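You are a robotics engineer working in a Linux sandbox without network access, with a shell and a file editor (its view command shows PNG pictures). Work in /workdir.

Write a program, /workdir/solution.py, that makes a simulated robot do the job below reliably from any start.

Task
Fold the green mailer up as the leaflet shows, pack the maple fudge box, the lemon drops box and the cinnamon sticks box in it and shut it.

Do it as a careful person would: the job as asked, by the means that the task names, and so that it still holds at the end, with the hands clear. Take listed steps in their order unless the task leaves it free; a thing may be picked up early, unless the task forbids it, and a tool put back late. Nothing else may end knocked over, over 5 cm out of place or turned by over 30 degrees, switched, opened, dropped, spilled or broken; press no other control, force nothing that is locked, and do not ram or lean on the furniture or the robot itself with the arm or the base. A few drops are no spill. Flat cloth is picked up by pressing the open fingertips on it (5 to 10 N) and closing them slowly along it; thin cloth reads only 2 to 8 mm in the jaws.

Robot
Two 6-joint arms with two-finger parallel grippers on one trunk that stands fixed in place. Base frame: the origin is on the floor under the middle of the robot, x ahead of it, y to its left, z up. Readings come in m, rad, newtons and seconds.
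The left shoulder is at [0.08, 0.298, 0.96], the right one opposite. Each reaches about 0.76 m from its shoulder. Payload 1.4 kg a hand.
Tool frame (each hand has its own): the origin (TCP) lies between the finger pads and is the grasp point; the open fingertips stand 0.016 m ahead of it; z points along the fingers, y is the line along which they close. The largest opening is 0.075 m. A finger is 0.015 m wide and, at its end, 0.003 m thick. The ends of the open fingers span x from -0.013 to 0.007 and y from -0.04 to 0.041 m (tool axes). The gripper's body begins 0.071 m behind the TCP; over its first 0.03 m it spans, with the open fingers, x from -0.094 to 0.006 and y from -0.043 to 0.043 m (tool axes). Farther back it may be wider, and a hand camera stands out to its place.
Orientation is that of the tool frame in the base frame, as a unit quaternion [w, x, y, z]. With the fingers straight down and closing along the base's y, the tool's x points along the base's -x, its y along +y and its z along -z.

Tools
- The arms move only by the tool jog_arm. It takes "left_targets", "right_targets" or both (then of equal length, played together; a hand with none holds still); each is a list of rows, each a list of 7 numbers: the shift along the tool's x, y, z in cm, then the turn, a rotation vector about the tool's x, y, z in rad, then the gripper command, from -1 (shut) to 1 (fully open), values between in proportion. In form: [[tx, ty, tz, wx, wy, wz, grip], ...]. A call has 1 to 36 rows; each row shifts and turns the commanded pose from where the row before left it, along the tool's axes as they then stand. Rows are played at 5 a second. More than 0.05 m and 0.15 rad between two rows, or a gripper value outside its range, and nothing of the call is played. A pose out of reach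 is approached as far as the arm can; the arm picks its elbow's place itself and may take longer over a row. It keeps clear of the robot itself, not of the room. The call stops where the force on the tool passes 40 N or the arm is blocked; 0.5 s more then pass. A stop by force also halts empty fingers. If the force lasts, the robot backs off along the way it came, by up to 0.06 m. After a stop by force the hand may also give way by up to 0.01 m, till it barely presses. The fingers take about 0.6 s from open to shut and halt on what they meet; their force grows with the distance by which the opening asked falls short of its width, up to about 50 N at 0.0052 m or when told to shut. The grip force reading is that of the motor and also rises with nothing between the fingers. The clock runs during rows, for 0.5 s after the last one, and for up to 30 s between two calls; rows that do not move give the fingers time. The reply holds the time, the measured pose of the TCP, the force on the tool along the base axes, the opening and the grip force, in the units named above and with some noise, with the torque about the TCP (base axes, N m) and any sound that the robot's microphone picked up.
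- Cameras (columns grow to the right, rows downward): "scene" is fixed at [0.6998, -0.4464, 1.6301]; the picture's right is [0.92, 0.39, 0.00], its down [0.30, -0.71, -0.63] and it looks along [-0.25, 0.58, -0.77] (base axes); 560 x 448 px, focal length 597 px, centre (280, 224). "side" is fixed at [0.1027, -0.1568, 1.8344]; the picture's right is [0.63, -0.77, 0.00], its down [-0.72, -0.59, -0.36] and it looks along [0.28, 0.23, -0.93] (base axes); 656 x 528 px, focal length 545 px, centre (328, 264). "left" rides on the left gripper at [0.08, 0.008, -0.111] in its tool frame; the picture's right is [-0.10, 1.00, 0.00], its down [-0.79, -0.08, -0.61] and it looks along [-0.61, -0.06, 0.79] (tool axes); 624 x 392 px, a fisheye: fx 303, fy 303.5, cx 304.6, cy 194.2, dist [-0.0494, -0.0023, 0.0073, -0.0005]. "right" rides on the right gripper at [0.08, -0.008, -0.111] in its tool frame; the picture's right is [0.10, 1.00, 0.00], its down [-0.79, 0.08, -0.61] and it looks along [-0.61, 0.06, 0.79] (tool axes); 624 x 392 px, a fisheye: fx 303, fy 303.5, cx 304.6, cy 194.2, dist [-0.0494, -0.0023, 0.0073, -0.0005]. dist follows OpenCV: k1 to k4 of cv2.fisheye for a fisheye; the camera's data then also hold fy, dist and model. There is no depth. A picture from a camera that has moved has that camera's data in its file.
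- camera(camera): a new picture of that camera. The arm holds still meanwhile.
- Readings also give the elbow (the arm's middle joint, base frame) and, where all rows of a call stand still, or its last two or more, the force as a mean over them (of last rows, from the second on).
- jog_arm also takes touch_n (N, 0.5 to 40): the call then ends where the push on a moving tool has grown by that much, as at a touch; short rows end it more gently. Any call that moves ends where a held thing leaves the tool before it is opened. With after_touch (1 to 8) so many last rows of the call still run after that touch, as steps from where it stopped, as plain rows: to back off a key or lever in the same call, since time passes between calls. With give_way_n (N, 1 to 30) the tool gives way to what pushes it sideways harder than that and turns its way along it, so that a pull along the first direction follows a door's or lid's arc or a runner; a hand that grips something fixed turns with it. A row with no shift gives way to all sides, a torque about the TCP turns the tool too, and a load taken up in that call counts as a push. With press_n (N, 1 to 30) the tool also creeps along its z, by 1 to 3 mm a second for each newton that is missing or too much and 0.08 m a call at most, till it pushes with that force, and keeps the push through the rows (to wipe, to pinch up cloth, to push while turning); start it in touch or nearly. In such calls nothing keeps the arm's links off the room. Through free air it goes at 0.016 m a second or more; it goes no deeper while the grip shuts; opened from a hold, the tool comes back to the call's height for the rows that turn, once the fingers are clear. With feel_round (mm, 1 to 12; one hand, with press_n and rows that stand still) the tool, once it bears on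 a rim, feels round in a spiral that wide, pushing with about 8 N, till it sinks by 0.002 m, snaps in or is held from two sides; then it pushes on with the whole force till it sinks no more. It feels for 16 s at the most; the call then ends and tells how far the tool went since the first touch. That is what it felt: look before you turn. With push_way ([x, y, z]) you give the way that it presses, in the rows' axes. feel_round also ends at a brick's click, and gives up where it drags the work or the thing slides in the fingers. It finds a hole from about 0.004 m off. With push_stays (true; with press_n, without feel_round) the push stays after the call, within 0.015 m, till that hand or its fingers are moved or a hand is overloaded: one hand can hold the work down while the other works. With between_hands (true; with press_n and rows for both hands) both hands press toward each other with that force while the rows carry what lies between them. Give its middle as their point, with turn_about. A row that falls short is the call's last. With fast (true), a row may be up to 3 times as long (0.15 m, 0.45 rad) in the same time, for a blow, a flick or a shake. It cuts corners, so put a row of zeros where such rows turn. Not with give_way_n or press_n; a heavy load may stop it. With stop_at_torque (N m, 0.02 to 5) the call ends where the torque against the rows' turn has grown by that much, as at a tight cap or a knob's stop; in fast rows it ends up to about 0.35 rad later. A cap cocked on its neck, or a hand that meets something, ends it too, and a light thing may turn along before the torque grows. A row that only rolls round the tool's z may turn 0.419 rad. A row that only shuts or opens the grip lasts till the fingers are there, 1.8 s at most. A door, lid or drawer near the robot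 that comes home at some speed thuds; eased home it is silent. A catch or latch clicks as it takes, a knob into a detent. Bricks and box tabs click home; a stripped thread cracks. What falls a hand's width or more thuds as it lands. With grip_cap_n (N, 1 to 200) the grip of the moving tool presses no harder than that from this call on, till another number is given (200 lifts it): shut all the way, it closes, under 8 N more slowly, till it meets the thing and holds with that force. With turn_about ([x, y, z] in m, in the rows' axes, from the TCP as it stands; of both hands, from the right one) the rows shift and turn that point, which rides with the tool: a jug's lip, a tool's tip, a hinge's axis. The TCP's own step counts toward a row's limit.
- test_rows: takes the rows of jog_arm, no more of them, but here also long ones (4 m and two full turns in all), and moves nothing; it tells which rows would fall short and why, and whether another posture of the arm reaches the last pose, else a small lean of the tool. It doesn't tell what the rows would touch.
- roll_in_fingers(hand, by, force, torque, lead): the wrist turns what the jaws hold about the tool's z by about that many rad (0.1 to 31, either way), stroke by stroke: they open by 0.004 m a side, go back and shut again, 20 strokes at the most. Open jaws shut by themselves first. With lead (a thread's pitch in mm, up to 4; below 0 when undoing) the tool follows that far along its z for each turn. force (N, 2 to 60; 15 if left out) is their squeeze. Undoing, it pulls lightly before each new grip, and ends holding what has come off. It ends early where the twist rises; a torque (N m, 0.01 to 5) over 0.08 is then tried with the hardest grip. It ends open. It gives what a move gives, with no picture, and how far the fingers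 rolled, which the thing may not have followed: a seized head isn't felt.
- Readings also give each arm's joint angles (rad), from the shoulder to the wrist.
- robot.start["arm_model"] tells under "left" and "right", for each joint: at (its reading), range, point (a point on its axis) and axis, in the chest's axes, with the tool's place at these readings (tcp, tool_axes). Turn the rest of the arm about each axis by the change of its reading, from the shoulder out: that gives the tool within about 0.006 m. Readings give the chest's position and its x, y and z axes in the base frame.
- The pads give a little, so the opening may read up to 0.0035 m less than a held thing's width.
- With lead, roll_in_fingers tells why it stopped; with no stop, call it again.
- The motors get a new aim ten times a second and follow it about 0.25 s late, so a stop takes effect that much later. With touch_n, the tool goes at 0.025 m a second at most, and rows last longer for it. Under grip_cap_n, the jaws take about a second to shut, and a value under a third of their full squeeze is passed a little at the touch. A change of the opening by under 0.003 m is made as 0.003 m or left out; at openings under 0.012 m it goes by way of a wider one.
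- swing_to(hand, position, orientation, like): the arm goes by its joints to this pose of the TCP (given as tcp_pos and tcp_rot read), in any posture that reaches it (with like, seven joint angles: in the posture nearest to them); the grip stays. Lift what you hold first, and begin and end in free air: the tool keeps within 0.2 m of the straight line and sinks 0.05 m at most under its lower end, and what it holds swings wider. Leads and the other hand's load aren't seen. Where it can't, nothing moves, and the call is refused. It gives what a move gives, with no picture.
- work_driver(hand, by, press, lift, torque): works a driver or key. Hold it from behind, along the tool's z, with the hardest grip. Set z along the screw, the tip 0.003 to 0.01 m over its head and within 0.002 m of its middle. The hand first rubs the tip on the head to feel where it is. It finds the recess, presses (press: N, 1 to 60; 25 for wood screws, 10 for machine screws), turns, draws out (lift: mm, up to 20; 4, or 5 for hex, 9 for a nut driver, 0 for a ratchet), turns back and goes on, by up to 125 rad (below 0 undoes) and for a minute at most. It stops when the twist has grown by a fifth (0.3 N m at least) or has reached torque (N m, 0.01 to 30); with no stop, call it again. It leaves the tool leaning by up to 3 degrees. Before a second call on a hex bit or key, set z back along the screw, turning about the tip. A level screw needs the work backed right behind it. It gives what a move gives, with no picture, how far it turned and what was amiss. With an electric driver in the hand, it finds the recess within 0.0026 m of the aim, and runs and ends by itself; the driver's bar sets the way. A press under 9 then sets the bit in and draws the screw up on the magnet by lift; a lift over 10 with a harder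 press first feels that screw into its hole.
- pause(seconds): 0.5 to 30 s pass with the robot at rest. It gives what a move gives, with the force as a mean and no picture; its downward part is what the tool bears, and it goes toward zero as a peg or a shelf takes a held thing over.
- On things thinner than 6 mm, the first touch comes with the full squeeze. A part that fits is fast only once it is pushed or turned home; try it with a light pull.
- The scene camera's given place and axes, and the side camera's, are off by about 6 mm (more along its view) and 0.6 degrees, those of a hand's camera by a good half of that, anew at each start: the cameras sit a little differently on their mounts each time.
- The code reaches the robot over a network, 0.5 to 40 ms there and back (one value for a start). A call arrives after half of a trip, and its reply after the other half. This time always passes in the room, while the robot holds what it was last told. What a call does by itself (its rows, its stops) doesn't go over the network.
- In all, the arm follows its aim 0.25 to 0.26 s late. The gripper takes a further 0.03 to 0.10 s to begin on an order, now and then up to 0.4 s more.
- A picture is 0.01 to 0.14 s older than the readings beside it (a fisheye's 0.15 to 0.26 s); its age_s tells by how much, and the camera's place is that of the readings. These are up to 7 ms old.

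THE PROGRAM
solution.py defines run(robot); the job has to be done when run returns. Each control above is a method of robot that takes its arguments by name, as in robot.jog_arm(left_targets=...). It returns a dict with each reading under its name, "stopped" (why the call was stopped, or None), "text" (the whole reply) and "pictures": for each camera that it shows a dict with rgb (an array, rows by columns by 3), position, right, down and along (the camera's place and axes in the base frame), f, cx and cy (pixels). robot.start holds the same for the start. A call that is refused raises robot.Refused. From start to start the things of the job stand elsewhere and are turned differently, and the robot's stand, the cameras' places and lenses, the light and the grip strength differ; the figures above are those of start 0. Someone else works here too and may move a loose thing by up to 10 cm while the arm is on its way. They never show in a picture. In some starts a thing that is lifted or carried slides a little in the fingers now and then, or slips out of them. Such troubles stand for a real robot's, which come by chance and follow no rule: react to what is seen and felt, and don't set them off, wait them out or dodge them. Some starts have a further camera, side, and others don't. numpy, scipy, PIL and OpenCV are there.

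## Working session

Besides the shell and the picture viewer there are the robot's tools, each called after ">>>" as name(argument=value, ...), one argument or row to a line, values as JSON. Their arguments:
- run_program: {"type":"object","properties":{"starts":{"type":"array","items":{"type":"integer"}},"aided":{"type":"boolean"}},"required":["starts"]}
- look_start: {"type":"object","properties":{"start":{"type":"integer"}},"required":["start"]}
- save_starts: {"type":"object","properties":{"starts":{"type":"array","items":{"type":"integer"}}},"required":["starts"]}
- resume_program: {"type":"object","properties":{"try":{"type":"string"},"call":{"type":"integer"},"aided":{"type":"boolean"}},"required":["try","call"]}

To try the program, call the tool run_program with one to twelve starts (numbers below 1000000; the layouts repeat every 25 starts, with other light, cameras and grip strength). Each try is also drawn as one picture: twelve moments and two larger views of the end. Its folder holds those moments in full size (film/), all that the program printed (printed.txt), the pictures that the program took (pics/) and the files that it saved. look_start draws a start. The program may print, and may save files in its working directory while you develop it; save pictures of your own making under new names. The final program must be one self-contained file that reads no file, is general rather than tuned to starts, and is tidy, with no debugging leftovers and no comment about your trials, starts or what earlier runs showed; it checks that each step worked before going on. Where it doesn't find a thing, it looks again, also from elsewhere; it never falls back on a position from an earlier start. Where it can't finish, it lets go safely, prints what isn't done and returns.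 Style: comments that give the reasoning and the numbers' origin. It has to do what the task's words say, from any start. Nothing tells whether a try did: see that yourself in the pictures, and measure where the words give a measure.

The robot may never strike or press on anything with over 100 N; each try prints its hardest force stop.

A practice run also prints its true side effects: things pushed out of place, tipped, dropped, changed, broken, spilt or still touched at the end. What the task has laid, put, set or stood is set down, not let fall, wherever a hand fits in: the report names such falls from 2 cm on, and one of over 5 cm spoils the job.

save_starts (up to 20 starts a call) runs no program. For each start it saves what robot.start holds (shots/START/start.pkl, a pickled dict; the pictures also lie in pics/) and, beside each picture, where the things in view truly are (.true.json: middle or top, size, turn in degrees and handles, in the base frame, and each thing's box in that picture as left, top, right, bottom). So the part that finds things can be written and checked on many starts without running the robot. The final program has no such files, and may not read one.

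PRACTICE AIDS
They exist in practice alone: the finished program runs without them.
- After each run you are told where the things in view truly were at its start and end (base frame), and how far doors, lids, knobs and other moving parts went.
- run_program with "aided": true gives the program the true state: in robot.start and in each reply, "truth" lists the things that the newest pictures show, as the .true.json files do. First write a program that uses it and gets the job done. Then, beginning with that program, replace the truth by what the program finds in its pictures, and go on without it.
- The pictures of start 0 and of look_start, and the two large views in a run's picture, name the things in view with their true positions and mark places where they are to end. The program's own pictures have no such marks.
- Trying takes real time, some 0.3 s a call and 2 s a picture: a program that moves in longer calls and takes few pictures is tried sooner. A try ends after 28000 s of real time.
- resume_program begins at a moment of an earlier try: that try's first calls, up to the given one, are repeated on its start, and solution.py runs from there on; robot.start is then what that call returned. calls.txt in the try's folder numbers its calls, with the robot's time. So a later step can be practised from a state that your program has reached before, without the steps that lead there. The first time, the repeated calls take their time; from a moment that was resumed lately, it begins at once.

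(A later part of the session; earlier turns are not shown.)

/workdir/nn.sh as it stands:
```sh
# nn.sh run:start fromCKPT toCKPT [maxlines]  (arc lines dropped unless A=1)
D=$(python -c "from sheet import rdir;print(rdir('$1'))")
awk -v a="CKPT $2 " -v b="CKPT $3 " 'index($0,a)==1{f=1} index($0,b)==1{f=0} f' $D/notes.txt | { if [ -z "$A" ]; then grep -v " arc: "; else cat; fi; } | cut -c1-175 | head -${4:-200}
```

```bash
cd /workdir && cat src/e_plan.py
```

```text
# ---------------------------------------------------------------- planning
# The trunk's plate, the two arm mounts and the mast: test_rows refuses poses within about
# 0.02 m of these boxes. The plate itself, as the pictures show it, is thicker; flat card fits under it.
TRUNK = [((-0.1, -0.42, 0.81), (0.148, 0.42, 0.85)), ((0.01, 0.255, 0.85), (0.105, 0.345, 1.0)),
         ((0.01, -0.345, 0.85), (0.105, -0.255, 1.0)), ((-0.1, -0.05, 0.85), (0.04, 0.05, 1.8))]
PLATE = (-0.1, -0.44, 0.788), (0.152, 0.44, 0.862)
ROOMY = 0.012    # more spare room than this is no better


def finger_gap(local, opening):
    """Distance from points in tool axes to the nearer finger, below zero inside it."""
    depth = TIP - local[..., 2]
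    out = np.abs(local[..., 1]) - opening / 2
    thick, back = (np.interp(depth, FIN[:, 0] / 1000, FIN[:, k] / 1000) for k in (1, 2))
    return np.max([-depth, depth - 0.085, local[..., 0] - 0.006, 0.72 * (back - local[..., 0]), -out, 0.95 * (out - thick)], 0)


def hand_room(p, R, opening, mailer, touch=()):
    """Spare room (m) between tool poses and the mailer or the table; what is meant to be touched counts as roomy."""
    centres, tips = p[:, None] + HAND_BALLS[:, :3] @ np.swapaxes(R, -1, -2), finger_points(p, R, opening)
    spare = [(centres[..., 2] - HAND_BALLS[:, 3]).min(-1) - TABLE - 0.004,
             tips[..., 2].min(-1) - TABLE + 0.014 * ('table' in touch)]
    rail = p[:, None] + RAIL_POINTS @ np.swapaxes(R, -1, -2)
    spare.append(rail[..., 2].min(-1) - TABLE - 0.002)
    if mailer is not None:
        spare += [(mailer.gap(centres, PANELS) - HAND_BALLS[:, 3]).min(-1) - 0.002, mailer.gap(rail, PANELS).min(-1)]
        rims = mailer.rims()
        rims = rims[np.all((rims > rail.min((0, 1)) - 0.02) & (rims < rail.max((0, 1)) + 0.02), 1)]
        spare.append(box_gap((rims - p[:, None]) @ R, *RAIL).min(-1, initial=1))
        for names, grace in (([n for n in PANELS if n not in touch], 0), ([n for n in PANELS if n in touch], 0.014)):
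            if names:
                rims = mailer.rims(names)
                rims = rims[np.all((rims > tips.min((0, 1)) - 0.02) & (rims < tips.max((0, 1)) + 0.02), 1)]
                spare.append(mailer.gap(tips, names).min(-1) + grace)
                spare.append(finger_gap((rims - p[:, None]) @ R, opening).min(-1, initial=1) + grace)
    return np.min(spare, 0)


class Room:
    """Everything but the mailer that an arm has to keep clear of."""

    def __init__(self, heed=lambda: None):
        self.heed = heed    # called now and then during long searches
        self.blocks = {}    # things on the table: origin, axes, low corner, high corner
        self.edges = []    # of the table: a point, and the way onto the table
        self.cleared = None    # where the flat blank lay at first: nothing else stands there

    def with_mailer(self, mailer):
        """The room with the folded-up tray and each panel of its lid as further blocks."""
        room = copy.copy(self)
        room.blocks = {**self.blocks, 'tray': (mailer.origin, mailer.axes, -TRAY * [1, 1, 0], TRAY)}
        for name in SUBTREE['lid']:
            (R, t), corners = mailer.frames[name], PANELS[name].corners
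            room.blocks[name] = t, R, corners.min(0) - 0.004, corners.max(0) + 0.004
        return room

    def without(self, name):
        room = copy.copy(self)
        room.blocks = {key: block for key, block in self.blocks.items() if key != name}
        return room

    def free_spots(self, box):
        """Places on the table where a box can be put aside, the nearest to it first."""
        grid = np.array(list(itertools.product(np.arange(-0.21, 0.22, 0.03), np.arange(-0.12, 0.28, 0.03), [0])))
        spots = np.array([[x, y, yaw * DEG] for x, y, _ in to_room(self.cleared, grid) for yaw in range(-90, 90, 30)])
        points = to_room(spots[:, None], box.points + TABLE * Z)
        spots = spots[(self.gap(points).min(1) > 0.03) & (self.inland(points).min(1) > 0.02)]
        return spots[np.argsort(np.linalg.norm(spots[:, :2] - box.place[:2], axis=1), kind='stable')]

    def gap(self, points, guard=0.0, steep=1.0):
        self.heed()
        gaps = [box_gap(points, low, high) - guard for low, high in TRUNK] + [box_gap(points, *PLATE, steep=steep)]
        gaps += [box_gap(points, low, high, origin, axes, steep) for origin, axes, low, high in self.blocks.values()]
        return np.min(gaps, 0)

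    def least_gap(self, places, points, steep=1.0):
        """The least gap of some points of the mailer at each place; a tenth of them tell where all are needed."""
        gap = self.gap(to_room(places[:, None], points[::10]), 0, steep).min(-1, initial=1)
        near = (gap > -0.02) & (gap < 0.06)
        gap[near] = self.gap(to_room(places[near, None], points), 0, steep).min(-1, initial=1)
        return gap

    def inland(self, points):
        """How far points lie from the table's edges."""
        return np.min([(points - point) @ way for point, way in self.edges] + [np.ones(points.shape[:-1])], 0)

    def fits(self, mailer, places):
        """The mailer's gap to everything else at each place, or less where its floor is near the table's edge.

        Heights count fourfold: card that slides a little too low over a thing sweeps it along all the way."""
        own = mailer.placed()
        return np.minimum(self.least_gap(places, own.rims()[::2], 4), 0.008 + self.inland(to_room(places[:, None], PANELS['floor'].corners)).min(-1))

    def clearance(self, hand, q, opening, rest=None, mailer=None, place=np.zeros(3), guard=0.018, table=TABLE):
        """Spare room (m) of each joint vector. The mailer counts for the links only: hand_room has the hand."""
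        p, R, _, _ = forward(hand, q)
        centres, radii = arm_balls(hand, q)
        tips = hand_corners(p, R, opening)
        points, size = np.concatenate([centres, tips], -2), np.r_[radii + 0.004, np.zeros(tips.shape[-2])]
        gap = self.gap(points, guard) - size
        gap[..., len(radii) - 2:len(radii)] = 1    # the upper arm stands on its mount
        spare = [0.12 * (joint_room(q) - 0.03), (centres[..., 2] - radii).min(-1) - table - 0.004, gap.min(-1)]
        if rest is not None:
            gaps = cdist(points.reshape(-1, 3), rest[0]) - rest[1]
            spare.append((gaps.min(-1).reshape(gap.shape) - size).min(-1) - 0.018)
        if mailer is not None:
            links = slice(len(HAND_BALLS), None)
            local = (centres[:, links] - (place * [1, 1, 0])[..., None, :]) @ axes_of(place)
            spare.append((mailer.gap(local, PANELS) - radii[links]).min(-1) - 0.006)
        return np.min(spare, 0)


def arm_bulk(hand, q, opening):
    """An arm as an obstacle for the other one."""
    centres, radii = arm_balls(hand, q)
    p, R, _, _ = forward(hand, q)
    fins = np.array([[x, s * (opening * 500 + y), z] for s in (1, -1)
                     for x, y, z in ((-2, 2, 8), (-6, 4, -10), (-8, 6, -30), (-30, 6, -30), (-8, 10, -55), (-45, 10, -55), (-80, 10, -60))])
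    return np.vstack([centres, p + fins @ R.T / 1000]), np.r_[radii, [0.008, 0.012, 0.015, 0.015, 0.018, 0.018, 0.018] * 2]


def apart(a, b):
    """The gap between two sets of balls."""
    return (cdist(a[0], b[0]) - a[1][:, None] - b[1]).min()


def spread(along, most, rolls=24, step=10):
    """Tool orientations whose fingers point within so many degrees of a direction."""
    first = tool_axes(along, np.cross(along, [0.6, 0.48, 0.64]))
    out = []
    for lean in np.arange(0, most + 1, step) * DEG:
        for way in np.linspace(0, 2 * np.pi, max(1, round(2 * np.pi * np.sin(lean) / (step * DEG))), endpoint=False):
            out.append(first @ turn(lean * np.array([np.cos(way), np.sin(way), 0])))
    spins = np.array([turn(2 * np.pi * k / rolls * Z) for k in range(rolls)])
    return (np.array(out)[:, None] @ spins).reshape(-1, 3, 3)


def family(close, leans, tilts, along=-Z):
    """Orientations that close along a direction, either way round: leant about it, then tilted toward it."""
    side = unit(np.cross(close, along))
    return np.array([turn(side * tilt * DEG) @ turn(close * lean * DEG) @ tool_axes(along, way * close)
                     for way in (1, -1) for lean in leans for tilt in tilts])


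def axes_of(place):
    c, s = np.cos(place[..., 2, None]), np.sin(place[..., 2, None])
    return np.stack([c * X + s * Y, c * Y - s * X, Z + 0 * c], -1)


def to_room(place, p, R=None):
    """From the frame of something that stands at x, y and yaw to the base frame."""
    place = np.asarray(place, float)
    axes = axes_of(place)
    p = (axes @ p[..., None])[..., 0] + place * [1, 1, 0]
    return p if R is None else (p, axes @ R)


class Step:
    """One waypoint of a stroke: where a point of the tool is to be, for an orientation yet to be chosen.

    A tool point's y counts in half openings, so that it rides on a finger. With against, the
    fingers stand back from the point as far as their shape needs to just touch that panel.
    """

    def __init__(self, point, opening, mailer, touch=(), against=None, swing=np.eye(3),
                 force=0 * Z, torque=0 * Z, shut=False, back=0.0, aside=0 * Z):
        self.point, self.opening, self.mailer, self.touch, self.against = point, opening, mailer, touch, against
        self.swing, self.force, self.torque, self.shut, self.back, self.aside = swing, force, torque, shut, back, aside

    def but(self, **changes):
        return Step(**{**vars(self), **changes})

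    def pose(self, R, tip):
        R = self.swing @ R
        p = self.point - (R @ (tip * [1, self.opening / 2, 1])[..., None])[..., 0]
        if self.against is None:
            return p - self.back * R[..., 2] + self.aside, R
        panel, axes, origin = self.against
        away = unit(np.maximum(-axes[:, 2], [-1, -1, 0]) + 1e-6 * axes @ panel.way)
        walls, limits = np.vstack([panel.normals, -Z]), np.r_[panel.limits, CARD / 2]
        rate, shift = walls @ (away @ axes) + 1e-9, 0
        for side in (1, -1) if self.opening < 0.005 else (tip[..., 1, None, None],):
            points = p[..., None, :] + (FINGER_EDGES + self.opening / 2 * Y) * (X + side * Y + Z) @ np.swapaxes(R, -1, -2)
            ends = (limits - (points - origin) @ axes @ walls.T) / rate
            leave, enter = ends[..., rate > 0].min(-1), ends[..., rate < 0].max(-1, initial=-1)
            shift = np.maximum(shift, np.where(enter < leave, leave, 0).max(-1))
        return p + shift[..., None] * away - self.back * R[..., 2] + self.aside, R


class Job:
    """A stroke in the mailer's own frame, with those hand orientations that fit the mailer's shape."""

    def __init__(self, steps, options, tips, cost=0, tip_first=()):
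        tips, cost = np.broadcast_to(tips, (len(options), 3)), cost + np.zeros(len(options))
        for step in tip_first:    # here the fingertip itself should push, not the finger's side
            p, R = step.pose(options, tips)
            cost = cost + 0.5 * np.linalg.norm(p + (R @ (tips * [1, step.opening / 2, 1])[..., None])[..., 0] - step.point, axis=1)
        alive, spare = np.flatnonzero(cost < 0.012), np.full(len(options), ROOMY)
        for step in steps[::-1]:
            if len(alive):
                spare[alive] = np.minimum(spare[alive], hand_room(*step.pose(options[alive], tips[alive]), step.opening, step.mailer, step.touch))
                alive = alive[spare[alive] > -0.003]
        alive = alive[spare[alive] > min(0, spare[alive].max(initial=-1) - 0.002)]    # if none is clear of the card, it may be grazed
        self.kept, self.offered = alive, len(options)
        self.steps, self.options, self.tips, self.cost, self.spare = steps, options[alive], tips[alive], cost[alive], spare[alive]
        self.poses = [step.pose(self.options, self.tips) for step in steps]

    def swept(self):
        """Points 0.008 m apart on the way of the card's moving edges."""
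        states = [step.mailer.state for step in self.steps if step.mailer]
        way = [state for a, b in zip(states, states[1:]) for state in np.linspace(a, b, 2 + int(np.abs(b - a).max() / 0.08))]
        rims = np.array([Mailer(state).rims() for state in way] or [np.zeros((0, 3))])
        points = rims[:, np.linalg.norm(rims - rims[0], axis=2).max(0) > 0.01].reshape(-1, 3)
        return points[np.unique(np.round(points / 0.008), axis=0, return_index=True)[1]]

    def rank(self, room, hand, places, rest=None, care=0.0):
        """For each place of the mailer and each orientation: the spare room less the cost, or -1 where it does not fit.

        With care, the arm's room counts for more than that of the fingers, which is the same at all places."""
        shape = places.shape[:-1] + self.spare.shape
        at, k = (index.ravel() for index in np.indices((places.size // 3, len(self.spare))))
        places, spare, score = places.reshape(-1, 3)[at], np.full(len(k), ROOMY), np.full(len(k), -1.0)
        alive = np.arange(len(k))
        for thorough, (step, (p, R)) in itertools.product((False, True), list(zip(self.steps, self.poses))):
            if len(alive):
                q = inverse(hand, *to_room(places[alive], p[k[alive]], R[k[alive]]))
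                left = 0.12 * (joint_room(q) - 0.03)
                if thorough:
                    left = room.clearance(hand, q, step.opening, rest, step.mailer, places[alive], 0.02)
                if thorough and step.force.any():    # a push is asked for as a pose beyond the true one, and the trunk's guard goes by that
                    aim = np.clip(q + step.force[2] * jacobian(hand, q)[:, 2] / STIFFNESS, Q_LOW + 0.2, Q_HIGH - 0.2)
                    left = np.minimum(left, Room().clearance(hand, aim, step.opening, guard=0.02, table=0))
                if step.force.any():    # fingers press only where the table is
                    for side in (-0.5, 0.5):
                        tip = step.point + side * step.opening * R[k[alive], :, 1] * (self.tips[k[alive], 1:2] == 0)
                        left = np.minimum(left, room.inland(to_room(places[alive], tip)) - 0.008)
                spare[alive] = np.minimum(spare[alive], left)
                alive = alive[spare[alive] > 0]
        _, first, same = np.unique(at[alive], return_index=True, return_inverse=True)
        spare[alive] = np.minimum(spare[alive], room.least_gap(places[alive[first]], self.swept)[same] - 0.004)
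        alive = alive[spare[alive] > 0]
        score[alive] = np.minimum(spare[alive], self.spare[k[alive]]) - self.cost[k[alive]] - care * (ROOMY - spare[alive])
        return score.reshape(shape)


def offered_ranks(job, room, hand, places):
    """A job's ranks in the order of the orientations that it was offered."""
    score = np.full(places.shape[:-1] + (job.offered,), -1.0)
    score[..., job.kept] = job.rank(room, hand, places)
    return score


class Stroke:
    """A job, with the hand and the orientation chosen for it."""

    def __init__(self, job, hand, k, score, place):
        self.job, self.hand, self.score, self.place = job, hand, score, place
        self.steps, self.R, self.tip = job.steps, job.options[k], job.tips[k]
        self.shift = np.zeros(3)    # corrects for where the arm was found to be
        self.press = PINCH_PRESS    # the most that a pinch may press with

    def pose(self, step):
        return to_room(self.place, *step.pose(self.R, self.tip))

    def joints(self, step):
        return inverse(self.hand, *self.pose(step))

    def bulk(self, places=None):
        """What the other arm has to keep clear of meanwhile, also where the stroke takes the mailer along."""
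        card = to_room(self.place, self.job.swept[::5])
        parts = [arm_bulk(self.hand, inverse(self.hand, *to_room(place, *step.pose(self.R, self.tip))), step.opening)
                 for place in ([self.place] if places is None else places) for step in self.steps] + [(card, np.full(len(card), -0.012))]
        return np.vstack([centres for centres, _ in parts]), np.concatenate([radii for _, radii in parts])


def best_strokes(room, jobs, hand, place, rest=None, count=1):
    found = []
    for job in jobs:
        score = job.rank(room, hand, place, rest)
        found += [Stroke(job, hand, k, score[k], place) for k in np.argsort(-score)[:count] if score[k] > -1]
    return sorted(found, key=lambda stroke: -stroke.score)[:count]


def best_pair(room, jobs, holds, place, hands=HANDS, tries=4):
    """The best stroke for a working hand and, if holds are given, for the hand that holds the mailer meanwhile."""
    best = (-1, None, None)
    for hand in hands:
        for work in best_strokes(room, jobs, hand, place, None, tries if holds else 1):
            if work.score <= best[0]:
                break
            for hold in best_strokes(room, holds, other(hand), place, work.bulk()) if holds else [None]:
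                score = min(work.score, hold.score if hold else 1)
                if score > best[0]:
                    best = score, work, hold
    return best


PARK = {'left': np.array([0.9, -0.25, 1.65, 1.3, 0, 0]), 'right': np.array([-0.9, -0.25, 1.65, 1.3, 0, 0])}


def route(room, hand, start, goal, opening, mailer, rest, load=None):
    """A way between two postures through free air, as joint vectors; by other postures where the straight one is blocked."""
    def leg(a, b, step=0.05):
        n = max(1, int(np.ceil(np.abs((b - a) * [1.2, 1.2, 1, 0.8, 0.8, 0.6]).max() / step)))
        return a + (b - a) * np.arange(1, n + 1)[:, None] / n

    def spare(q):
        p, R, _, _ = forward(hand, q)
        gaps = [room.clearance(hand, q, opening, rest, mailer), hand_room(p, R, opening, mailer)]
        if load is not None:
            points = p[:, None] + load @ np.swapaxes(R, -1, -2)
            gaps += [gap.min(-1) - 0.005 for gap in (room.gap(points), mailer.gap(points, PANELS), points[..., 2] - TABLE)]
        return np.min(gaps, 0)
    ends = spare(np.array([start, goal]))

    def clear(a, b):
        q = leg(a, b, 0.03)
        # near its two ends a way may be as tight as they are
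        need = np.minimum(0.018, np.min([e - 0.003 + 0.04 * np.abs(q - x).max(1) for e, x in zip(ends, (start, goal))], 0))
        return np.all(spare(q[::5]) > need[::5]) and np.all(spare(q) > need)
    if clear(start, goal):
        return leg(start, goal, 0.075)
    rng = np.random.default_rng(0)
    trees = [{(): start}, {(): goal}]
    for k in range(1500):
        grow, meet = trees[k % 2], trees[1 - k % 2]
        base = start + (goal - start) * rng.uniform(-0.1, 1.1)
        lift = np.array([0, -1, -0.1, 0.5, 0, 0]) * rng.uniform(0, 0.9)
        q = np.clip(base + lift + rng.normal(0, min(0.5, 0.12 + k / 500), 6), Q_LOW + 0.2, Q_HIGH - 0.2)
        key = min(grow, key=lambda n: np.abs(grow[n] - q).sum())
        q = grow[key] + (q - grow[key]) * min(1, rng.uniform(0.3, 1.5) / np.abs(q - grow[key]).max())
        if not clear(grow[key], q):
            continue
        key += (k,)
        grow[key] = q
        near = min(meet, key=lambda n: np.abs(meet[n] - q).sum())
        if clear(q, meet[near]):
            way = [grow[key[:i]] for i in range(len(key) + 1)] + [meet[near[:i]] for i in range(len(near), -1, -1)]
            way, short = way[::-1] if k % 2 else way, [start]
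            while len(way) > 1:
                way = way[next(i for i in range(len(way) - 1, 0, -1) if i == 1 or clear(way[0], way[i])):]
                short.append(way[0])
            return np.vstack([leg(a, b, 0.075) for a, b in zip(short, short[1:])])
    raise Failed(f'no free way for the {hand} arm')
```

```bash
cd /workdir && cat src/m_hands.py
```

```text
# --------------------------------------------------------------- handiwork
class Hands(Watcher):
    """How each kind of stroke is played."""

    def grab(self, stroke, force=None):
        """Takes hold of the mailer: by a wall, or by pressing flat card on the table."""
        *before, down = stroke.steps
        self.take(stroke)
        if down.shut:
            self.settle(stroke, before[0].but(point=0.75 * before[0].point + 0.25 * down.point), 0.003)
            self.follow(stroke, before[1:], 0.015)
            self.settle(stroke, before[1])
            self.follow(stroke, [down.but(force=0 * Z)], least=6, grip_cap_n=30)
            most = min(6, most_press(stroke.hand, stroke.joints(down)))
        else:
            self.follow(stroke, [down.but(force=0 * Z, point=down.point + 0.012 * Z)])
            self.settle(stroke, down.but(force=0 * Z, point=down.point + 0.012 * Z), 0.003)
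            self.follow(stroke, [down.but(force=0 * Z, point=down.point - 0.002 * Z)])
            q = stroke.joints(down)
            most = min(24, 1.4 * most_press(stroke.hand, q), 2.6 / wrist_lever(stroke.hand, q))    # over 2.6 N m, the wrist counts as blocked
            self.eyes.flatten(down.point)
        self.holder = stroke
        for share in (1, 0.7):
            stroke.shift = -self.miss(stroke, down)
            if self.follow(stroke, [down.but(force=-share * (most if force is None else force) * Z)], least=4):
                break
        self.note('hold', stroke, down)
        if self.arms[stroke.hand].width > WALL + 0.004 if down.shut else abs(self.miss(stroke, down)[2]) > 0.01:
            self.release()
            raise Failed('the hand has not got hold of the mailer')

    def release(self):
        if self.holder:
            stroke, self.holder = self.holder, None
            *before, down = stroke.steps
            if down.shut:
                self.leave_wall(stroke, down)
            else:
                self.follow(stroke, [down.but(force=0 * Z), *before], least=2)
                self.eyes.unflatten()

    def leave_wall(self, stroke, at):
        arm = self.arms[stroke.hand]
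        arm.trim, stroke.shift = np.zeros(6), -self.miss(stroke, at)
        self.follow(stroke, [at.but(force=0 * Z, against=None)], least=2)
        p, R = arm.wanted
        self.move(stroke.hand, p, R, 0.032, least=4)
        self.move(stroke.hand, p + (TABLE + 0.125 - p[2]) * Z, step=0.02)

    def drag(self, grips, places):
        """Takes hands that hold something, each by a step of its stroke, along the places that it is to pass."""
        def go(places):
            paths = {stroke.hand: [] for stroke in grips}
            for stroke, step in grips.items():
                at, heading = to_room(stroke.place, step.point) - self.miss(stroke, step), 0 * Z
                for stroke.place in places:
                    ahead = (to_room(stroke.place, step.point) - at) * [1, 1, 0]
                    at, heading = at + ahead, ahead / max(np.linalg.norm(ahead), 0.004) if ahead.any() else heading
                    # unless the table's friction is made up for, it tips the soft wrist, and the fingers dig in
                    friction = -TABLE_FRICTION * step.force[2] * heading @ axes_of(stroke.place)
                    paths[stroke.hand] += self.path(stroke, [step.but(force=step.force + friction)], 1)[-1:]
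            return self.play(paths)
        went = go([*places, places[-1]])
        for _ in range(5):    # the joints' friction holds the arms back, too
            misses = {stroke: self.miss(stroke, step) * [1, 1, 0] for stroke, step in grips.items()}
            for stroke, step in grips.items():    #D
                self.note('slid', stroke, step)    #D
            if not went or max(map(np.linalg.norm, misses.values())) < 0.004:
                break
            for stroke, miss in misses.items():
                stroke.shift = np.clip(stroke.shift + 0.6 * miss, -0.025, 0.025)
            went = go([places[-1]] * 2)

    def slide(self, strokes, places):
        """Moves the mailer over the table, by a wall or under the pressing fingertips of one hand or both."""
        grips = {}
        try:
            for stroke in strokes:
                down = stroke.steps[-1]
                self.grab(stroke, 0 if down.shut else DRAG_PRESS)
                grips[stroke] = down.but(force=0 * Z, point=down.point + 0.002 * Z) if down.shut else down.but(force=-DRAG_PRESS * Z)
            self.drag(grips, places)
            self.eyes.moved_to(places[-1] - np.mean([self.miss(*pair) for pair in grips.items()], 0) * [1, 1, 0])
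        finally:
            for stroke in grips:
                self.holder, stroke.shift = stroke, -self.miss(stroke, stroke.steps[-1])
                self.release()

    def pinch_edge(self, stroke):
        """Sets one fingertip on the crease and shuts the other on the panel's edge."""
        wide = self.rolled(stroke, 0, FULL_OPEN, 0)
        hover = wide.but(point=wide.point + 0.008 * Z)
        self.take(stroke)
        self.settle(stroke, hover)
        self.aim(stroke)
        self.settle(stroke, hover)
        for _ in range(4):    # friction leads the tip astray on its way down, but alike each time
            self.follow(stroke, [hover, wide.but(point=wide.point - 0.003 * Z)], 0.003)
            self.note('touch', stroke, wide)
            astray = self.miss(stroke, wide) * [1, 1, 0]
            if np.linalg.norm(astray) < 0.002:
                break
            stroke.shift = stroke.shift + 0.7 * astray
        stroke.shift = -self.miss(stroke, wide)
        pushes = ((0, PINCH_PRESS, -0.9), (8, PINCH_PRESS, 0.1), (18, 14, 0.1), (28, 10, 0.1), (PINCH_ROLL, 10, 0.1))
        while stroke.press > 10 and not self.allowed(stroke, [self.rolled(stroke, a, 0.07, *push) for a, *push in pushes]):
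            stroke.press -= 2
        print('press', stroke.press)    #D
        # a torque sets the outer tip on the table for certain, which tells what level is; a smaller one keeps it there
        self.follow(stroke, [self.rolled(stroke, 0, FULL_OPEN, PINCH_PRESS, -0.9)] * 2, least=2)
        hinge, axes = unit(turn_of(stroke.steps[2].swing)), axes_of(stroke.place)
        felt = turn_of(axes.T @ self.arms[stroke.hand].pose()[1] @ stroke.R.T) @ hinge
        print('felt', round(felt / DEG, 1))    #D
        stroke.R = turn(np.clip(felt, -0.07, 0.07) * hinge) @ stroke.R
        stroke.shift = -self.miss(stroke, wide)
        pressed = self.rolled(stroke, 0, FULL_OPEN, PINCH_PRESS, -0.3)
        self.follow(stroke, [pressed], least=2)
        self.follow(stroke, [pressed.but(shut=True)], least=7, grip_cap_n=9)

    def rolled(self, stroke, angle, opening, force, torque=0.0, shut=False):
        """The pinch step with the hand rolled about the crease."""
        hinge = unit(turn_of(stroke.steps[2].swing))
        return stroke.steps[1].but(opening=opening, swing=turn(angle * DEG * hinge), force=-min(force, stroke.press) * Z, torque=torque * hinge, shut=shut)

    def roll(self, stroke, press, squeeze, least):
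        """Rolls the pinched panel up, slowly at first, and holds it there while its crease sets."""
        arm = self.arms[stroke.hand]
        self.note('shut', stroke, self.rolled(stroke, 0, arm.width, 0))
        stroke.shift = -self.miss(stroke, self.rolled(stroke, 0, arm.width, 0))
        arc = [self.rolled(stroke, a, arm.width, np.interp(a, [8, 28], [press, 10]), 0.1, True)
               for a in np.arange(2, PINCH_ROLL + 1, 2)]
        for part, cap in ((arc[:4], 9), (arc[4:8], squeeze), (arc[8:16], squeeze), (arc[16:], squeeze), (arc[-1:] * 20, squeeze)):
            self.follow(stroke, part, grip_cap_n=cap)
            self.note('rolled', stroke, part[-1])
            if arm.width < least:
                stroke.shift = -self.miss(stroke, part[-1])
                opened = part[-1].but(force=0 * Z, torque=0 * Z, shut=False, opening=0.04)
                self.follow(stroke, [opened, opened.but(point=opened.point + 0.04 * Z)], 0.015, 3, grip_cap_n=200)
                raise Failed('the edge has slipped out of the pinch')

    def pinch(self, stroke, squeeze=9):
        self.pinch_edge(stroke)
        self.roll(stroke, PINCH_PRESS, squeeze, 0.045)
        self.follow(stroke, [self.rolled(stroke, PINCH_ROLL, FULL_OPEN, 0)], least=3, grip_cap_n=200)
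        self.follow(stroke, stroke.steps[-1:])

    def pinch_ear(self, stroke):
        self.pinch(stroke, 18)    # the ear has to lift its wall, and the back one the whole lid

    def raise_front(self, stroke):
        """Pinches and rolls until the wall stands so steep that the shutting jaws slide it up and take it by its faces; then folds it over."""
        arm, (*_, over, away) = self.arms[stroke.hand], stroke.steps
        self.pinch_edge(stroke)
        for _ in range(4):
            self.roll(stroke, 14, 9, CARD / 2)
            width = arm.width
            slope = np.arccos(min(1, width / 0.069)) / DEG    # of the panel in the jaws
            back, wide = kept(slope + PINCH_ROLL) - slope, min(FULL_OPEN, width + 0.008)
            self.follow(stroke, [self.rolled(stroke, a, width, 10, shut=True) for a in np.linspace(PINCH_ROLL, back, 6)])
            self.follow(stroke, [self.rolled(stroke, back, wide, 10), self.rolled(stroke, 0, wide, 10, 0.1)], least=3)
            goal = arm.width
            while 0 < goal and arm.width < goal + 0.004:
                goal = max(0.0, arm.width - 0.012)
                self.follow(stroke, [self.rolled(stroke, 0, o, 12, 0.1) for o in (arm.width / 2 + goal / 2, goal, goal)])
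            if arm.width < CARD / 2:
                break
            if arm.width < 0.008:
                upright, *arc = (self.rolled(stroke, a, CARD, 8, shut=True).but(point=over.point) for a in np.linspace(0, OVER_ROLL, 5))
                self.note('faces', stroke, upright)
                stroke.shift = -self.miss(stroke, upright)
                self.follow(stroke, arc, least=2)
                self.wait(4)
                self.note('over', stroke, over)
                self.follow(stroke, [*arc[-2::-1], upright])
                break
        self.follow(stroke, [away.but(back=0, opening=max(away.opening, min(FULL_OPEN, arm.width + 0.01)))], least=4, grip_cap_n=200)
        self.follow(stroke, [away.but(opening=arm.opening)], 0.02)

    def bear(self, stroke, arc, most):
        """Follows an arc under load and holds its end for as long as a crease takes to set."""
        arm = self.arms[stroke.hand]
        free = arm.trim
        self.advance(stroke, arc, most)
        for k in range(8):
            self.track(stroke, arc[-1:], most=most)
            self.wait(0.5)
            if k >= 3 and np.linalg.norm(self.miss(stroke, arc[-1])) < 0.004:
                break
        self.note(f'peak{k}', stroke, arc[-1])
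        self.wait(2)
        arm.trim = free

    def push(self, stroke, most=1.5):
        _, start, *arc, ease, rest, end, away = stroke.steps
        self.take(stroke)
        self.settle(stroke, start, 0.003)
        self.bear(stroke, arc, most)
        self.follow(stroke, [ease, rest, end])
        self.follow(stroke, [away], 0.02)

    def swing(self, stroke, most=1.0):
        _, start, grip, *arc, ease, rest, opened, away = stroke.steps
        self.take(stroke)
        self.settle(stroke, start, 0.003)
        self.follow(stroke, [grip], least=5, grip_cap_n=200)
        self.note('grip', stroke, grip)
        self.bear(stroke, arc, most)
        self.follow(stroke, [ease, rest])
        self.follow(stroke, [opened, away], least=4)

    def push_over(self, stroke):
        self.push(stroke, 2.5)    # near flat, a wall takes about 0.9 N m

    def swing_over(self, stroke):
        self.swing(stroke, 2.5)

    def nudge(self, stroke):
        _, start, *arc, end, away = stroke.steps
        self.take(stroke)
        self.settle(stroke, start, 0.003)
        self.advance(stroke, arc)
        self.note('nudged', stroke, arc[-1])
        self.follow(stroke, [end, away], 0.012)

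    def roll_strip(self, stroke):
        """Rolls a side strip up over the ears and presses it home."""
        _, down, start, *arc, _ = stroke.steps
        arm = self.arms[stroke.hand]
        self.take(stroke)
        self.follow(stroke, [start])
        if down.force.any():    # the gap under the strip is narrow, so the height is taken from the table itself
            self.follow(stroke, [down], least=4)
            stroke.shift = (finger_points(*arm.pose(), arm.width)[:, 2].min() - TABLE) * Z
            print('table', stroke.shift[2].round(4))    #D
        self.settle(stroke, start)
        held = self.arms[self.holder.hand].pose()[0]
        for part, seconds in ((arc[:3], 0.5), (arc[3:7], 3), (arc[7:10], 0.5), (arc[10:], 0.5)):
            stroke.shift[:2] = (self.arms[self.holder.hand].pose()[0] - held)[:2]    # the holding arm gives way, and the mailer with it
            self.advance(stroke, part, grip_cap_n=40)
            self.wait(seconds)
        shut, tries = arc[-1].but(shut=True), 3
        for _ in range(8):    # the inner wall's edge may catch on the floor; each squeeze gets it further
            self.follow(stroke, [shut], least=6, grip_cap_n=40)
            self.note('shut', stroke, shut)
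            tries -= arm.width < WALL + 0.002
            if arm.width < WALL - 0.004 or arm.width < WALL + 0.002 and (self.latch(stroke, shut) or not tries):
                break
            arm.trim = np.zeros(6)
            self.follow(stroke, [arc[-3].but(point=arc[-3].point - 0.008 * Z)], least=5)
            self.track(stroke, arc[-2:], 0.008, grip_cap_n=40)
        self.leave_wall(stroke, shut)

    def latch(self, stroke, shut):
        """Sliding down the wall in a light grip, the inner finger drags the two tabs into their slots; each clicks."""
        goal = self.clicks + 2
        self.follow(stroke, [shut.but(shut=False, opening=WALL + 0.006)], least=3)
        self.follow(stroke, [shut], least=7, grip_cap_n=14)
        for depth in np.arange(0.006, 0.028, 0.003):
            if self.clicks >= goal or not self.track(stroke, [shut.but(point=shut.point - depth * Z, force=-4 * Z)], most=2):
                break
        self.note(f'down{depth*1000:.0f} clicks {self.clicks-goal+2} g {self.reply[stroke.hand+"_grip_force"]}', stroke, shut)
        return self.clicks >= goal

    def shut(self, stroke):
        _, start, *arc, away = stroke.steps
        arm = self.arms[stroke.hand]
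        self.take(stroke)
        self.settle(stroke, start, 0.003)
        free = arm.trim
        self.advance(stroke, arc[:-12], lag=0.02)
        for step in [*arc[-12:], arc[-1], arc[-1]]:    # once the tuck is folded, backing out would pull the lid open
            went = self.track(stroke, [step], 0.008)
            self.note('arc', stroke, step)
            if not went:
                break
        self.wait(4)
        self.note('pressed', stroke, arc[-1])
        arm.trim = free
        self.follow(stroke, [away])

    def draw_box(self, stroke, shifts, box):
        above, down = stroke.steps
        light = down.but(force=0 * Z)
        self.begin(stroke)
        self.aim_at(box, stroke)
        self.settle(stroke, light.but(point=down.point + 0.012 * Z), 0.003)
        self.follow(stroke, [light.but(point=down.point - 0.002 * Z), down], least=3)
        self.drag({stroke: down}, stroke.place + shifts)
        stroke.shift = -self.miss(stroke, down)
        self.follow(stroke, [light, above], least=2)
        self.put(box, stroke.place)

    def lift_box(self, stroke, box):
        above, low = stroke.steps
        arm = self.arms[stroke.hand]
        self.begin(stroke)
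        self.aim_at(box, stroke)
        self.settle(stroke, low.but(point=low.point + 0.02 * Z))
        self.follow(stroke, [low.but(point=low.point - (GRIP_HEIGHT + 0.003) * Z, force=-2 * Z)], 0.004)
        self.note('touch', stroke, low)
        stroke.shift = (finger_points(*arm.pose(), arm.width)[:, 2].min() - box.bottom) * Z
        print('    height', round(stroke.shift[2] * 1000))    #D
        if stroke.shift[2] > 0.7 * BOX_HEIGHT:
            self.follow(stroke, [above], 0.012)
            raise Failed('a finger has come down on it')
        self.settle(stroke, low)
        self.follow(stroke, [low.but(shut=True)], least=6, grip_cap_n=20)
        self.note('shut', stroke, low)
        held = abs(arm.width - box.width) < 0.006
        self.follow(stroke, [low.but(shut=held)] * (1 if held else 3) + [above.but(shut=held)], 0.012)
        self.holds(arm, box)
        arm.carried = box.points @ stroke.R + stroke.tip
        del self.room.blocks[box.name]

    def holds(self, arm, box):
        if abs(arm.width - box.width) > 0.006:
            raise Failed('it is not in the jaws')

    def unload(self, stroke, box):
        """After trouble, a box that is still in the jaws goes back to where this stroke took it."""
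        arm = self.arms[stroke.hand]
        if arm.carried is None:
            return
        try:
            self.holds(arm, box)
            stroke.shift = np.zeros(3)
            self.set_box(stroke, box)
        except Failed as trouble:
            print(f'While putting the {box.name} box back: {trouble}.')
            box.place = np.r_[arm.pose()[0][:2], box.place[2]]
            if abs(arm.width - box.width) < 0.006:
                self.lower_load(stroke.hand)
            arm.carried = None

    def set_box(self, stroke, box):
        arm, free = self.arms[stroke.hand], stroke.steps
        *above, low = stroke.steps = [step.but(shut=True) for step in free]
        self.begin(stroke)
        if low.mailer:
            self.aim(stroke)
        self.settle(stroke, above[0])
        self.holds(arm, box)
        self.track(stroke, [*above[1:], low.but(point=low.point + 0.006 * Z)], 0.01, 3)
        self.follow(stroke, [low.but(point=low.point - 0.004 * Z, force=-2 * Z)], 0.004, 3)
        self.note('down', stroke, low)
        stroke.shift, arm.trim, arm.carried = -self.miss(stroke, low), np.zeros(6), None
        self.follow(stroke, [low], least=2)
        self.follow(stroke, [free[-1]], least=4)
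        self.follow(stroke, free[-2::-1], 0.012)
        self.put(box, np.r_[to_room(stroke.place, low.point)[:2], stroke.place[2]])

    def lower_load(self, hand):
        """Sets a box that is still in the jaws down on whatever lies under it."""
        arm = self.arms[hand]
        if arm.carried is not None:
            p, R = arm.pose()
            self.move(hand, p + (TABLE - (p + arm.carried @ R.T)[:, 2].min()) * Z, R, step=0.005, touch_n=6)
            self.move(hand, opening=FULL_OPEN, least=4)
            self.move(hand, p + 0.02 * Z, R, step=0.01)
            arm.carried = None
```

```bash
cd /workdir && sh nn.sh 71:68 B end 140
```

```text
CKPT B call 704 clock 954.8 wall 848
relocate [(['left'], 0.311, 0.132, -76)]
   look 708 left 1  [2 0 0] [1 4 0] 
  717 hold: off [1 2 1] w 2.4 F [-2 -4 0] Ft [3 8 2] innerR~10 moved [4 2 0]
  718 slid: off [1 1 0] w 2.4 F [4 3 -2] Ft [5 6 2]  moved [-34 -38 16]
   725 see0 450/527 [] [-1 4 0]  | 
CKPT B0 call 725 clock 989.6 wall 876
   look 728 left 1  [3 0 1] [-1 4 0] 
  736 hold: off [0 1 -1] w 8.8 F [-1 -2 10] Ft [-2 3 3]  moved [2 -1 -1]
--- back ear R push right 5
   look 739 right 1  [-2 6 3] [-1 2 0] 
  768 peak3: off [0 2 1] w 26.5 F [1 -1 -1] Ft [1 0 3]  moved [3 0 -1]
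   775 see0 264/301 ?? ['back ear R 90'] [-2 3 0]  | beR=88
   778 see1 261/292 ['back ear R 89'] [-2 3 0]  | 
CKPT B1 call 778 clock 1053.7 wall 937
--- front ear R push right 2
   look 781 right 1  [1 3 0] [-2 3 0] 
  806 peak3: off [1 0 1] F [0 1 2] feR=156 moved [4 1 0]
   813 see0 416/461 ['front ear R 94'] [-1 4 0]  | feR=92
CKPT B2 call 813 clock 1091.8 wall 982
--- outer R roll_strip right 5
   look 816 right 1  [-1 -1 2] [-1 4 0] 
table 0.0006
  867 shut: off [-2 0 1] w 20.0 F [3 -3 -1] topR=96 moved [2 0 -1]
  871 shut: off [-2 -1 0] w 20.1 F [5 -5 0] topR=92 innerR=72 moved [4 0 -1]
  875 shut: off [1 -1 -1] w 17.2 F [5 -5 0] topR=81 innerR=88 moved [5 0 -1]
  879 shut: off [2 -2 -3] w 16.2 F [5 -6 -1] topL=78 innerL=103 topR=78 innerR=93 moved [5 -1 -1]
  883 shut: off [2 -2 -3] w 16.1 F [4 -5 -2]  moved [6 -2 -1]
  887 shut: off [2 -3 -2] w 15.6 F [4 -6 -1] Ft [-3 5 2] innerR=95 moved [6 -2 -1]
  891 shut: off [2 -2 -3] w 15.8 F [3 -2 -3] Ft [1 -1 3]  moved [6 -2 -1]
  895 shut: off [4 -3 -3] w 15.1 F [5 -5 -2] topR=74 innerR=98 moved [6 -2 -1]
   905 see0 226/275 ['outer R 92'] [-1 4 0] innerR:102>109 | topR=72 innerR=102
CKPT Br call 905 clock 1196.2 wall 1105
CKPT C call 908 clock 1200.2 wall 1108
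   locate maple fudge 0.03 0.95
     913 maple fudge False true [331.2 135.6 16] 33 tilt 0 err [-4 8]
   locate lemon drops 0.03 0.7
     918 lemon drops False true [283.3 209.9 16] 33 tilt 0 err [-5 8]
   locate cinnamon sticks 0.03 1.77
     923 cinnamon sticks False true [235.3 283.2 16] 33 tilt 0 err [-1 2]
relocate [(['right'], 0.31, 0.129, -58)]
   look 929 right 1  [-2 -1 -1] [-3 4 -1] 
  939 hold: off [-1 0 3] w 2.4 F [-5 4 -1] Ft [8 -7 2] topL=76 outerR=86 topR=61 innerR=74 TILT2 moved [7 5 0]
  940 slid: off [2 -2 4] w 2.4 F [-4 7 -3] Ft [4 -9 2]  TILT2 moved [8 2 20]
   947 see0 344/535 [] [-2 3 0] outerR:51>93 innerR:59>101 | front=88 lid=-30 feR=89 beR=88 outerR=51 topR=55 innerR=59
CKPT C0 call 947 clock 1269.7 wall 1168
--- maple fudge right 4 True
     aim 0.3 [-1.8 1.8] 1.3
  956 touch: off [2 4 -8] w 75.0 F [2 3 7] Ft [7 12 0]  moved [4 0 0]
    height -2
  959 shut: off [-2 -1 0] w 51.7 F [0 -1 0]  moved [4 0 0]
   look 963 right 1 NO MATCH [0 0 0] [-2 3 0] innerR:59>101
   look 965 right 3  [-2 5 1] [-2 3 0] innerR:59>101
  973 down: off [1 1 2] w 51.7 F [-2 1 8]  moved [3 0 0]
   locate maple fudge 0.03 2.07
     981 maple fudge True true [7.7 -4.6 3] 179 tilt 0 err [-5 8]
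CKPT C1 call 981 clock 1317.8 wall 1197
--- lemon drops right 5 True
     aim 0.34 [0.2 3.3] 0.1
  990 touch: off [4 5 -6] w 74.4 F [-3 -6 10] Ft [-9 -34 5]  moved [3 0 0]
    height -1
  996 shut: off [0 -1 1] w 53.1 F [0 1 0] Ft [-18 -62 7]  moved [3 0 0]
   look 1001 right 1 NO MATCH [0 0 0] [-2 3 0] innerR:59>101
   look 1003 right 3  [-1 4 1] [-2 3 0] innerR:59>101
  1011 down: off [-1 0 1] w 52.5 F [1 -1 6] Ft [4 -9 1]  moved [3 0 0]
   locate lemon drops 0.03 2.41
     1019 lemon drops True true [7.2 -5.6 19] 179 tilt 0 err [-2 8]
CKPT C2 call 1019 clock 1373.0 wall 1230
--- cinnamon sticks left 4 True
     aim 0.29 [12.7 -2.2] 0.1
  1030 touch: off [9 3 0] w 74.9 F [-9 -3 7] Ft [-81 -26 1]  moved [3 0 0]
    height 6
  1036 shut: off [3 -2 13] w 51.3 F [-5 -1 1] Ft [-81 -25 -2]  moved [3 0 0]
While packing the cinnamon sticks box: it is not in the jaws.
   1041 see0 312/493 [] [-2 3 0] outerR:51>94 innerR:59>101 | 
   locate cinnamon sticks 0.03 1.69
     1047 cinnamon sticks False true [300.8 198.7 16] 16 tilt 0 err [-2 5]
--- cinnamon sticks left 4 True
     aim 0.33 [12.2 0.3] 1.3
  1054 touch: off [6 0 0] w 75.0 F [-3 -2 6] Ft [-51 -15 1]  moved [4 0 0]
    height 6
  1059 shut: off [6 2 20] F [11 4 -2] Ft [-98 -29 -2]  moved [4 0 0]
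While packing the cinnamon sticks box: it is not in the jaws.
   1064 see0 315/494 [] [-1 3 0] outerR:51>94 innerR:59>101 | 
   locate cinnamon sticks 0.03 2.06
     1069 cinnamon sticks False true [300.7 201 16] 19 tilt 0 err [1 0]
--- cinnamon sticks left 4 True
     aim 0.26 [11.7 -3.2] -0.3
  1076 touch: off [7 2 1] w 75.0 F [-8 -2 6] Ft [71 21 0]  moved [3 0 0]
    height 7
  1079 shut: off [0 -1 5] w 44.4 F [2 0 1] Ft [-52 -13 -2]  moved [3 0 0]
   look 1084 left 1 NO MATCH [0 0 0] [-1 3 0] innerR:59>101
   look 1086 left 3  [-6 -6 -6] [-1 3 0] innerR:59>101
  1093 down: off [-4 -2 -10] w 44.3 F [0 0 2] Ft [0 2 6]  moved [3 0 0]
   locate cinnamon sticks 0.03 2.71
     1101 cinnamon sticks True true [1.9 1.6 35] 1 tilt 0 err [0 4]
CKPT D call 1101 clock 1506.9 wall 1318
relocate [(['left'], 0.358, 0.105, -69)]
   look 1105 left 1  [0 0 2] [-1 3 0] innerR:59>101
  1113 hold: off [-2 1 -1] w 2.4 F [5 1 0] Ft [0 1 3]  moved [2 0 -1]
  1114 slid: off [-4 0 0] w 2.4 F [-4 -3 -1]  moved [35 26 -8]
  1115 slid: off [-2 0 0] w 2.4 F [-5 -1 0]  moved [37 26 -8]
   1122 see0 347/575 NO [] [-1 3 0] innerR:59>101 | 
   1127 see1 280/449 NO [] [-1 3 0] outerR:51>96 innerR:59>101 | 
   1132 see2 250/386 NO [] [-1 2 1] outerR:51>92 innerR:59>101 | 
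   1137 see3 265/351 [] [-1 3 1] innerR:59>101 | 
CKPT D0 call 1137 clock 1563.8 wall 1378
   look 1142 right 1 NO MATCH [0 0 0] [-1 3 0] outerR:51>94 innerR:59>101
   look 1144 right 3  [0 2 -1] [-1 3 0] outerR:51>93 innerR:59>101
  1154 hold: off [1 1 -1] w 2.6 F [-2 -1 9] Ft [6 -13 1] outerR=49 moved [2 0 0]
--- tuck swing left 12
   look 1157 left 1  [-1 -1 -4] [0 1 0] outerR:49>93 innerR:59>101
  1161 grip: off [0 -1 1] w 2.1 F [0 4 1] Ft [1 -5 1] tuck=10 moved [2 0 0]
  1190 peak7: off [0 3 3] w 2.1 F [2 -1 2] Ft [-5 -1 15]  moved [3 1 -1]
   1197 see0 317/498 NO ['tuck 67'] [-1 2 0] outerR:49>95 innerR:59>101 | back=88 lid=-30 tuck=67
   1202 see1 275/415 ['tuck 68'] [-2 3 0] outerR:49>93 innerR:59>101 | 
CKPT D1 call 1202 clock 1652.2 wall 1483
   look 1209 right 1  [0 1 0] [-2 3 0] outerR:49>93 innerR:59>101
  lag right 142 [0.01 0.11 0.07 0.26 0.16 -0.06]
Stopped: stopped in row 2 (right hand): the arm was blocked (hand on something 
  1221 hold: off [-13 40 43] F [2 -5 8] outerR=38 topR=59 innerR=64 moved [1 10 1]
--- wing L push left 10
   look 1224 left 1 NO MATCH [0 0 0] [-10 -2 -1] outerR:38>93 innerR:64>101
   look 1226 left 3 NO MATCH [0 0 0] [-10 -2 -1] outerR:38>93 innerR:64>101
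While folding the wing L: the mailer is not where it was.
   1230 see0 324/468 [] [-1 4 0] outerR:38>94 innerR:64>101 | 
   look 1237 right 1  [1 -2 -2] [-1 4 0] outerR:40>94 innerR:60>101
  1249 hold: off [-2 -3 -1] w 2.3 F [-1 4 8] Ft [1 -6 2] back=90 innerL=104 outerR=11 topR=76 innerR=85 moved [2 -2 1]
--- wing L push left 11
   look 1252 left 1 NO MATCH [0 0 0] [1 3 -1] outerR:11>94 innerR:85>101
   look 1254 left 3 NO MATCH [0 0 0] [1 3 -1] outerR:11>94 innerR:85>101
While folding the wing L: the mailer is not where it was.
   1258 see0 304/431 [] [-2 3 0] outerR:11>94 innerR:85>101 | 
--- wing L push left 10
   look 1261 left 1 NO MATCH [0 0 0] [-2 3 0] outerR:11>94 innerR:85>101
   look 1263 left 3  [-1 -1 -2] [-2 3 0] outerR:11>94 innerR:85>101
  1291 peak3: off [-1 -2 -2] F [1 1 1] wingL=124 moved [20 19 -15]
   1298 see0 416/555 ['wing L 73'] [-1 4 0] feL:90>77 feR:104>90 outerR:19>94 innerR:73>101 | wingL=72
--- wing L push left 9
   look 1301 left 1  [-1 1 3] [-1 3 0] feR:104>90 outerR:19>94 innerR:73>101
```

```bash
cd /workdir && grep -n "^WALL\|WALL =" src/*.py; for d in runs/071_* runs/070_* runs/066_*; do echo "== $d"; awk '/roll_strip/{p=1; printf "%s: ", $3} /CKPT|see0/{if(p)print ""; p=0} p&&/ shut:/{match($0,/ w [0-9.]+/); printf "%s", substr($0,RSTART+2,RLENGTH-2)} p&&/ down[0-9]/{printf " [%s %s %s]", $2,$3,$4}' $d/notes.txt; done
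```

```text
src/d_mailer.py:6:TABLE, CARD, WALL = 0.75, 0.003, 0.0097
src/k_folds.py:51:WALLS = [strip_pinch('L'),
== runs/071_start39
L:  16.4 12.7 8.7 [down15 clicks 2]
R:  8.7 [down27 clicks 2]
== runs/071_start51
L:  16.8 13.6 8.4 [down12 clicks 2]
R:  8.8 [down6 clicks 2]
== runs/071_start52
== runs/071_start53
L:  18.8 15.8 14.4 8.6 [down15 clicks 2]
R:  17.2 8.8 [down6 clicks 2]
== runs/071_start54
== runs/071_start55
L:  8.6 [down15 clicks 2]
R:  8.6 [down27 clicks 2]
== runs/071_start57
L:  8.6 [down15 clicks 2]
R:  8.6 [down6 clicks 2]
== runs/071_start59
== runs/071_start61
L:  8.6 [down18 clicks 2]
R:  8.6 [down21 clicks 2]
== runs/071_start63
== runs/071_start68
L:  8.6 [down27 clicks 0] 8.7 [down21 clicks 2]
R:  20.0 20.1 17.2 16.2 16.1 15.6 15.8 15.1
== runs/071_start69
L:  17.9 16.3 9.1 [down15 clicks 2]
R:  8.7 [down6 clicks 2]
== runs/070_start27
== runs/070_start28
L:  17.1 13.3 9.6 [down15 clicks 2]
R:  18.6 8.7 [down9 clicks 2]
== runs/070_start29
L:  16.7 8.7 [down21 clicks 2]
R:  16.9 8.6 [down24 clicks 2]
== runs/070_start30
L:  17.1 13.8 8.7 [down15 clicks 2]
R:  8.7 [down6 clicks 2]
== runs/070_start33
L:  8.6 [down15 clicks 2]
R:  16.4 8.6 [down6 clicks 2]
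== runs/070_start34
== runs/070_start38
== runs/070_start39
L:  15.8 8.7 [down15 clicks 2]
R:  8.7 [down6 clicks 2]
== runs/070_start42
L:  16.8 13.2 8.6 [down18 clicks 2]
R:  8.9 [down6 clicks 2]
== runs/070_start43
L:  15.5 8.7 [down15 clicks 2]
R:  8.7 [down27 clicks 2]
== runs/070_start44
L:  16.6 12.9 8.9 [down15 clicks 2]
R:  8.9 [down27 clicks 2]
== runs/070_start50
L: 
L:  16.5 8.6 [down15 clicks 2]
== runs/066_start28
== runs/066_start29
L:  16.7 13.7 12.5 8.6 [down18 clicks 2]
R:  8.6 [down18 clicks 2]
== runs/066_start30
== runs/066_start32
L:  15.8 8.6 [down15 clicks 2]
R:  8.6 [down27 clicks 0] 8.4 [down27 clicks 0] 8.4 [down27 clicks 2]
== runs/066_start33
L:  17.2 14.4 12.1 8.6 [down24 clicks 2]
R:  14.8 8.6 [down27 clicks 0] 9.0 [down27 clicks 0] 9.0 [down6 clicks 2]
== runs/066_start34
L:  17.6 13.1 8.6 [down15 clicks 2]
R:  8.8 [down6 clicks 2]
== runs/066_start36
L:  17.8 8.6 [down21 clicks 2]
R:  18.4 16.2 8.6 [down9 clicks 2]
== runs/066_start38
== runs/066_start40
L:  17.5 8.5 [down15 clicks 2]
R:  8.8 [down6 clicks 2]
== runs/066_start42
L:  8.9 [down15 clicks 2]
R:  8.6 [down6 clicks 2]
== runs/066_start43
== runs/066_start50
L:  16.7 13.9 8.6 [down21 clicks 2]
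R:  8.7 [down27 clicks 0] 8.7 [down27 clicks 0] 8.9 [down27 clicks 0]awk: fatal: cannot open file `runs/070_start34/notes.txt' for reading: No such file or directory
```

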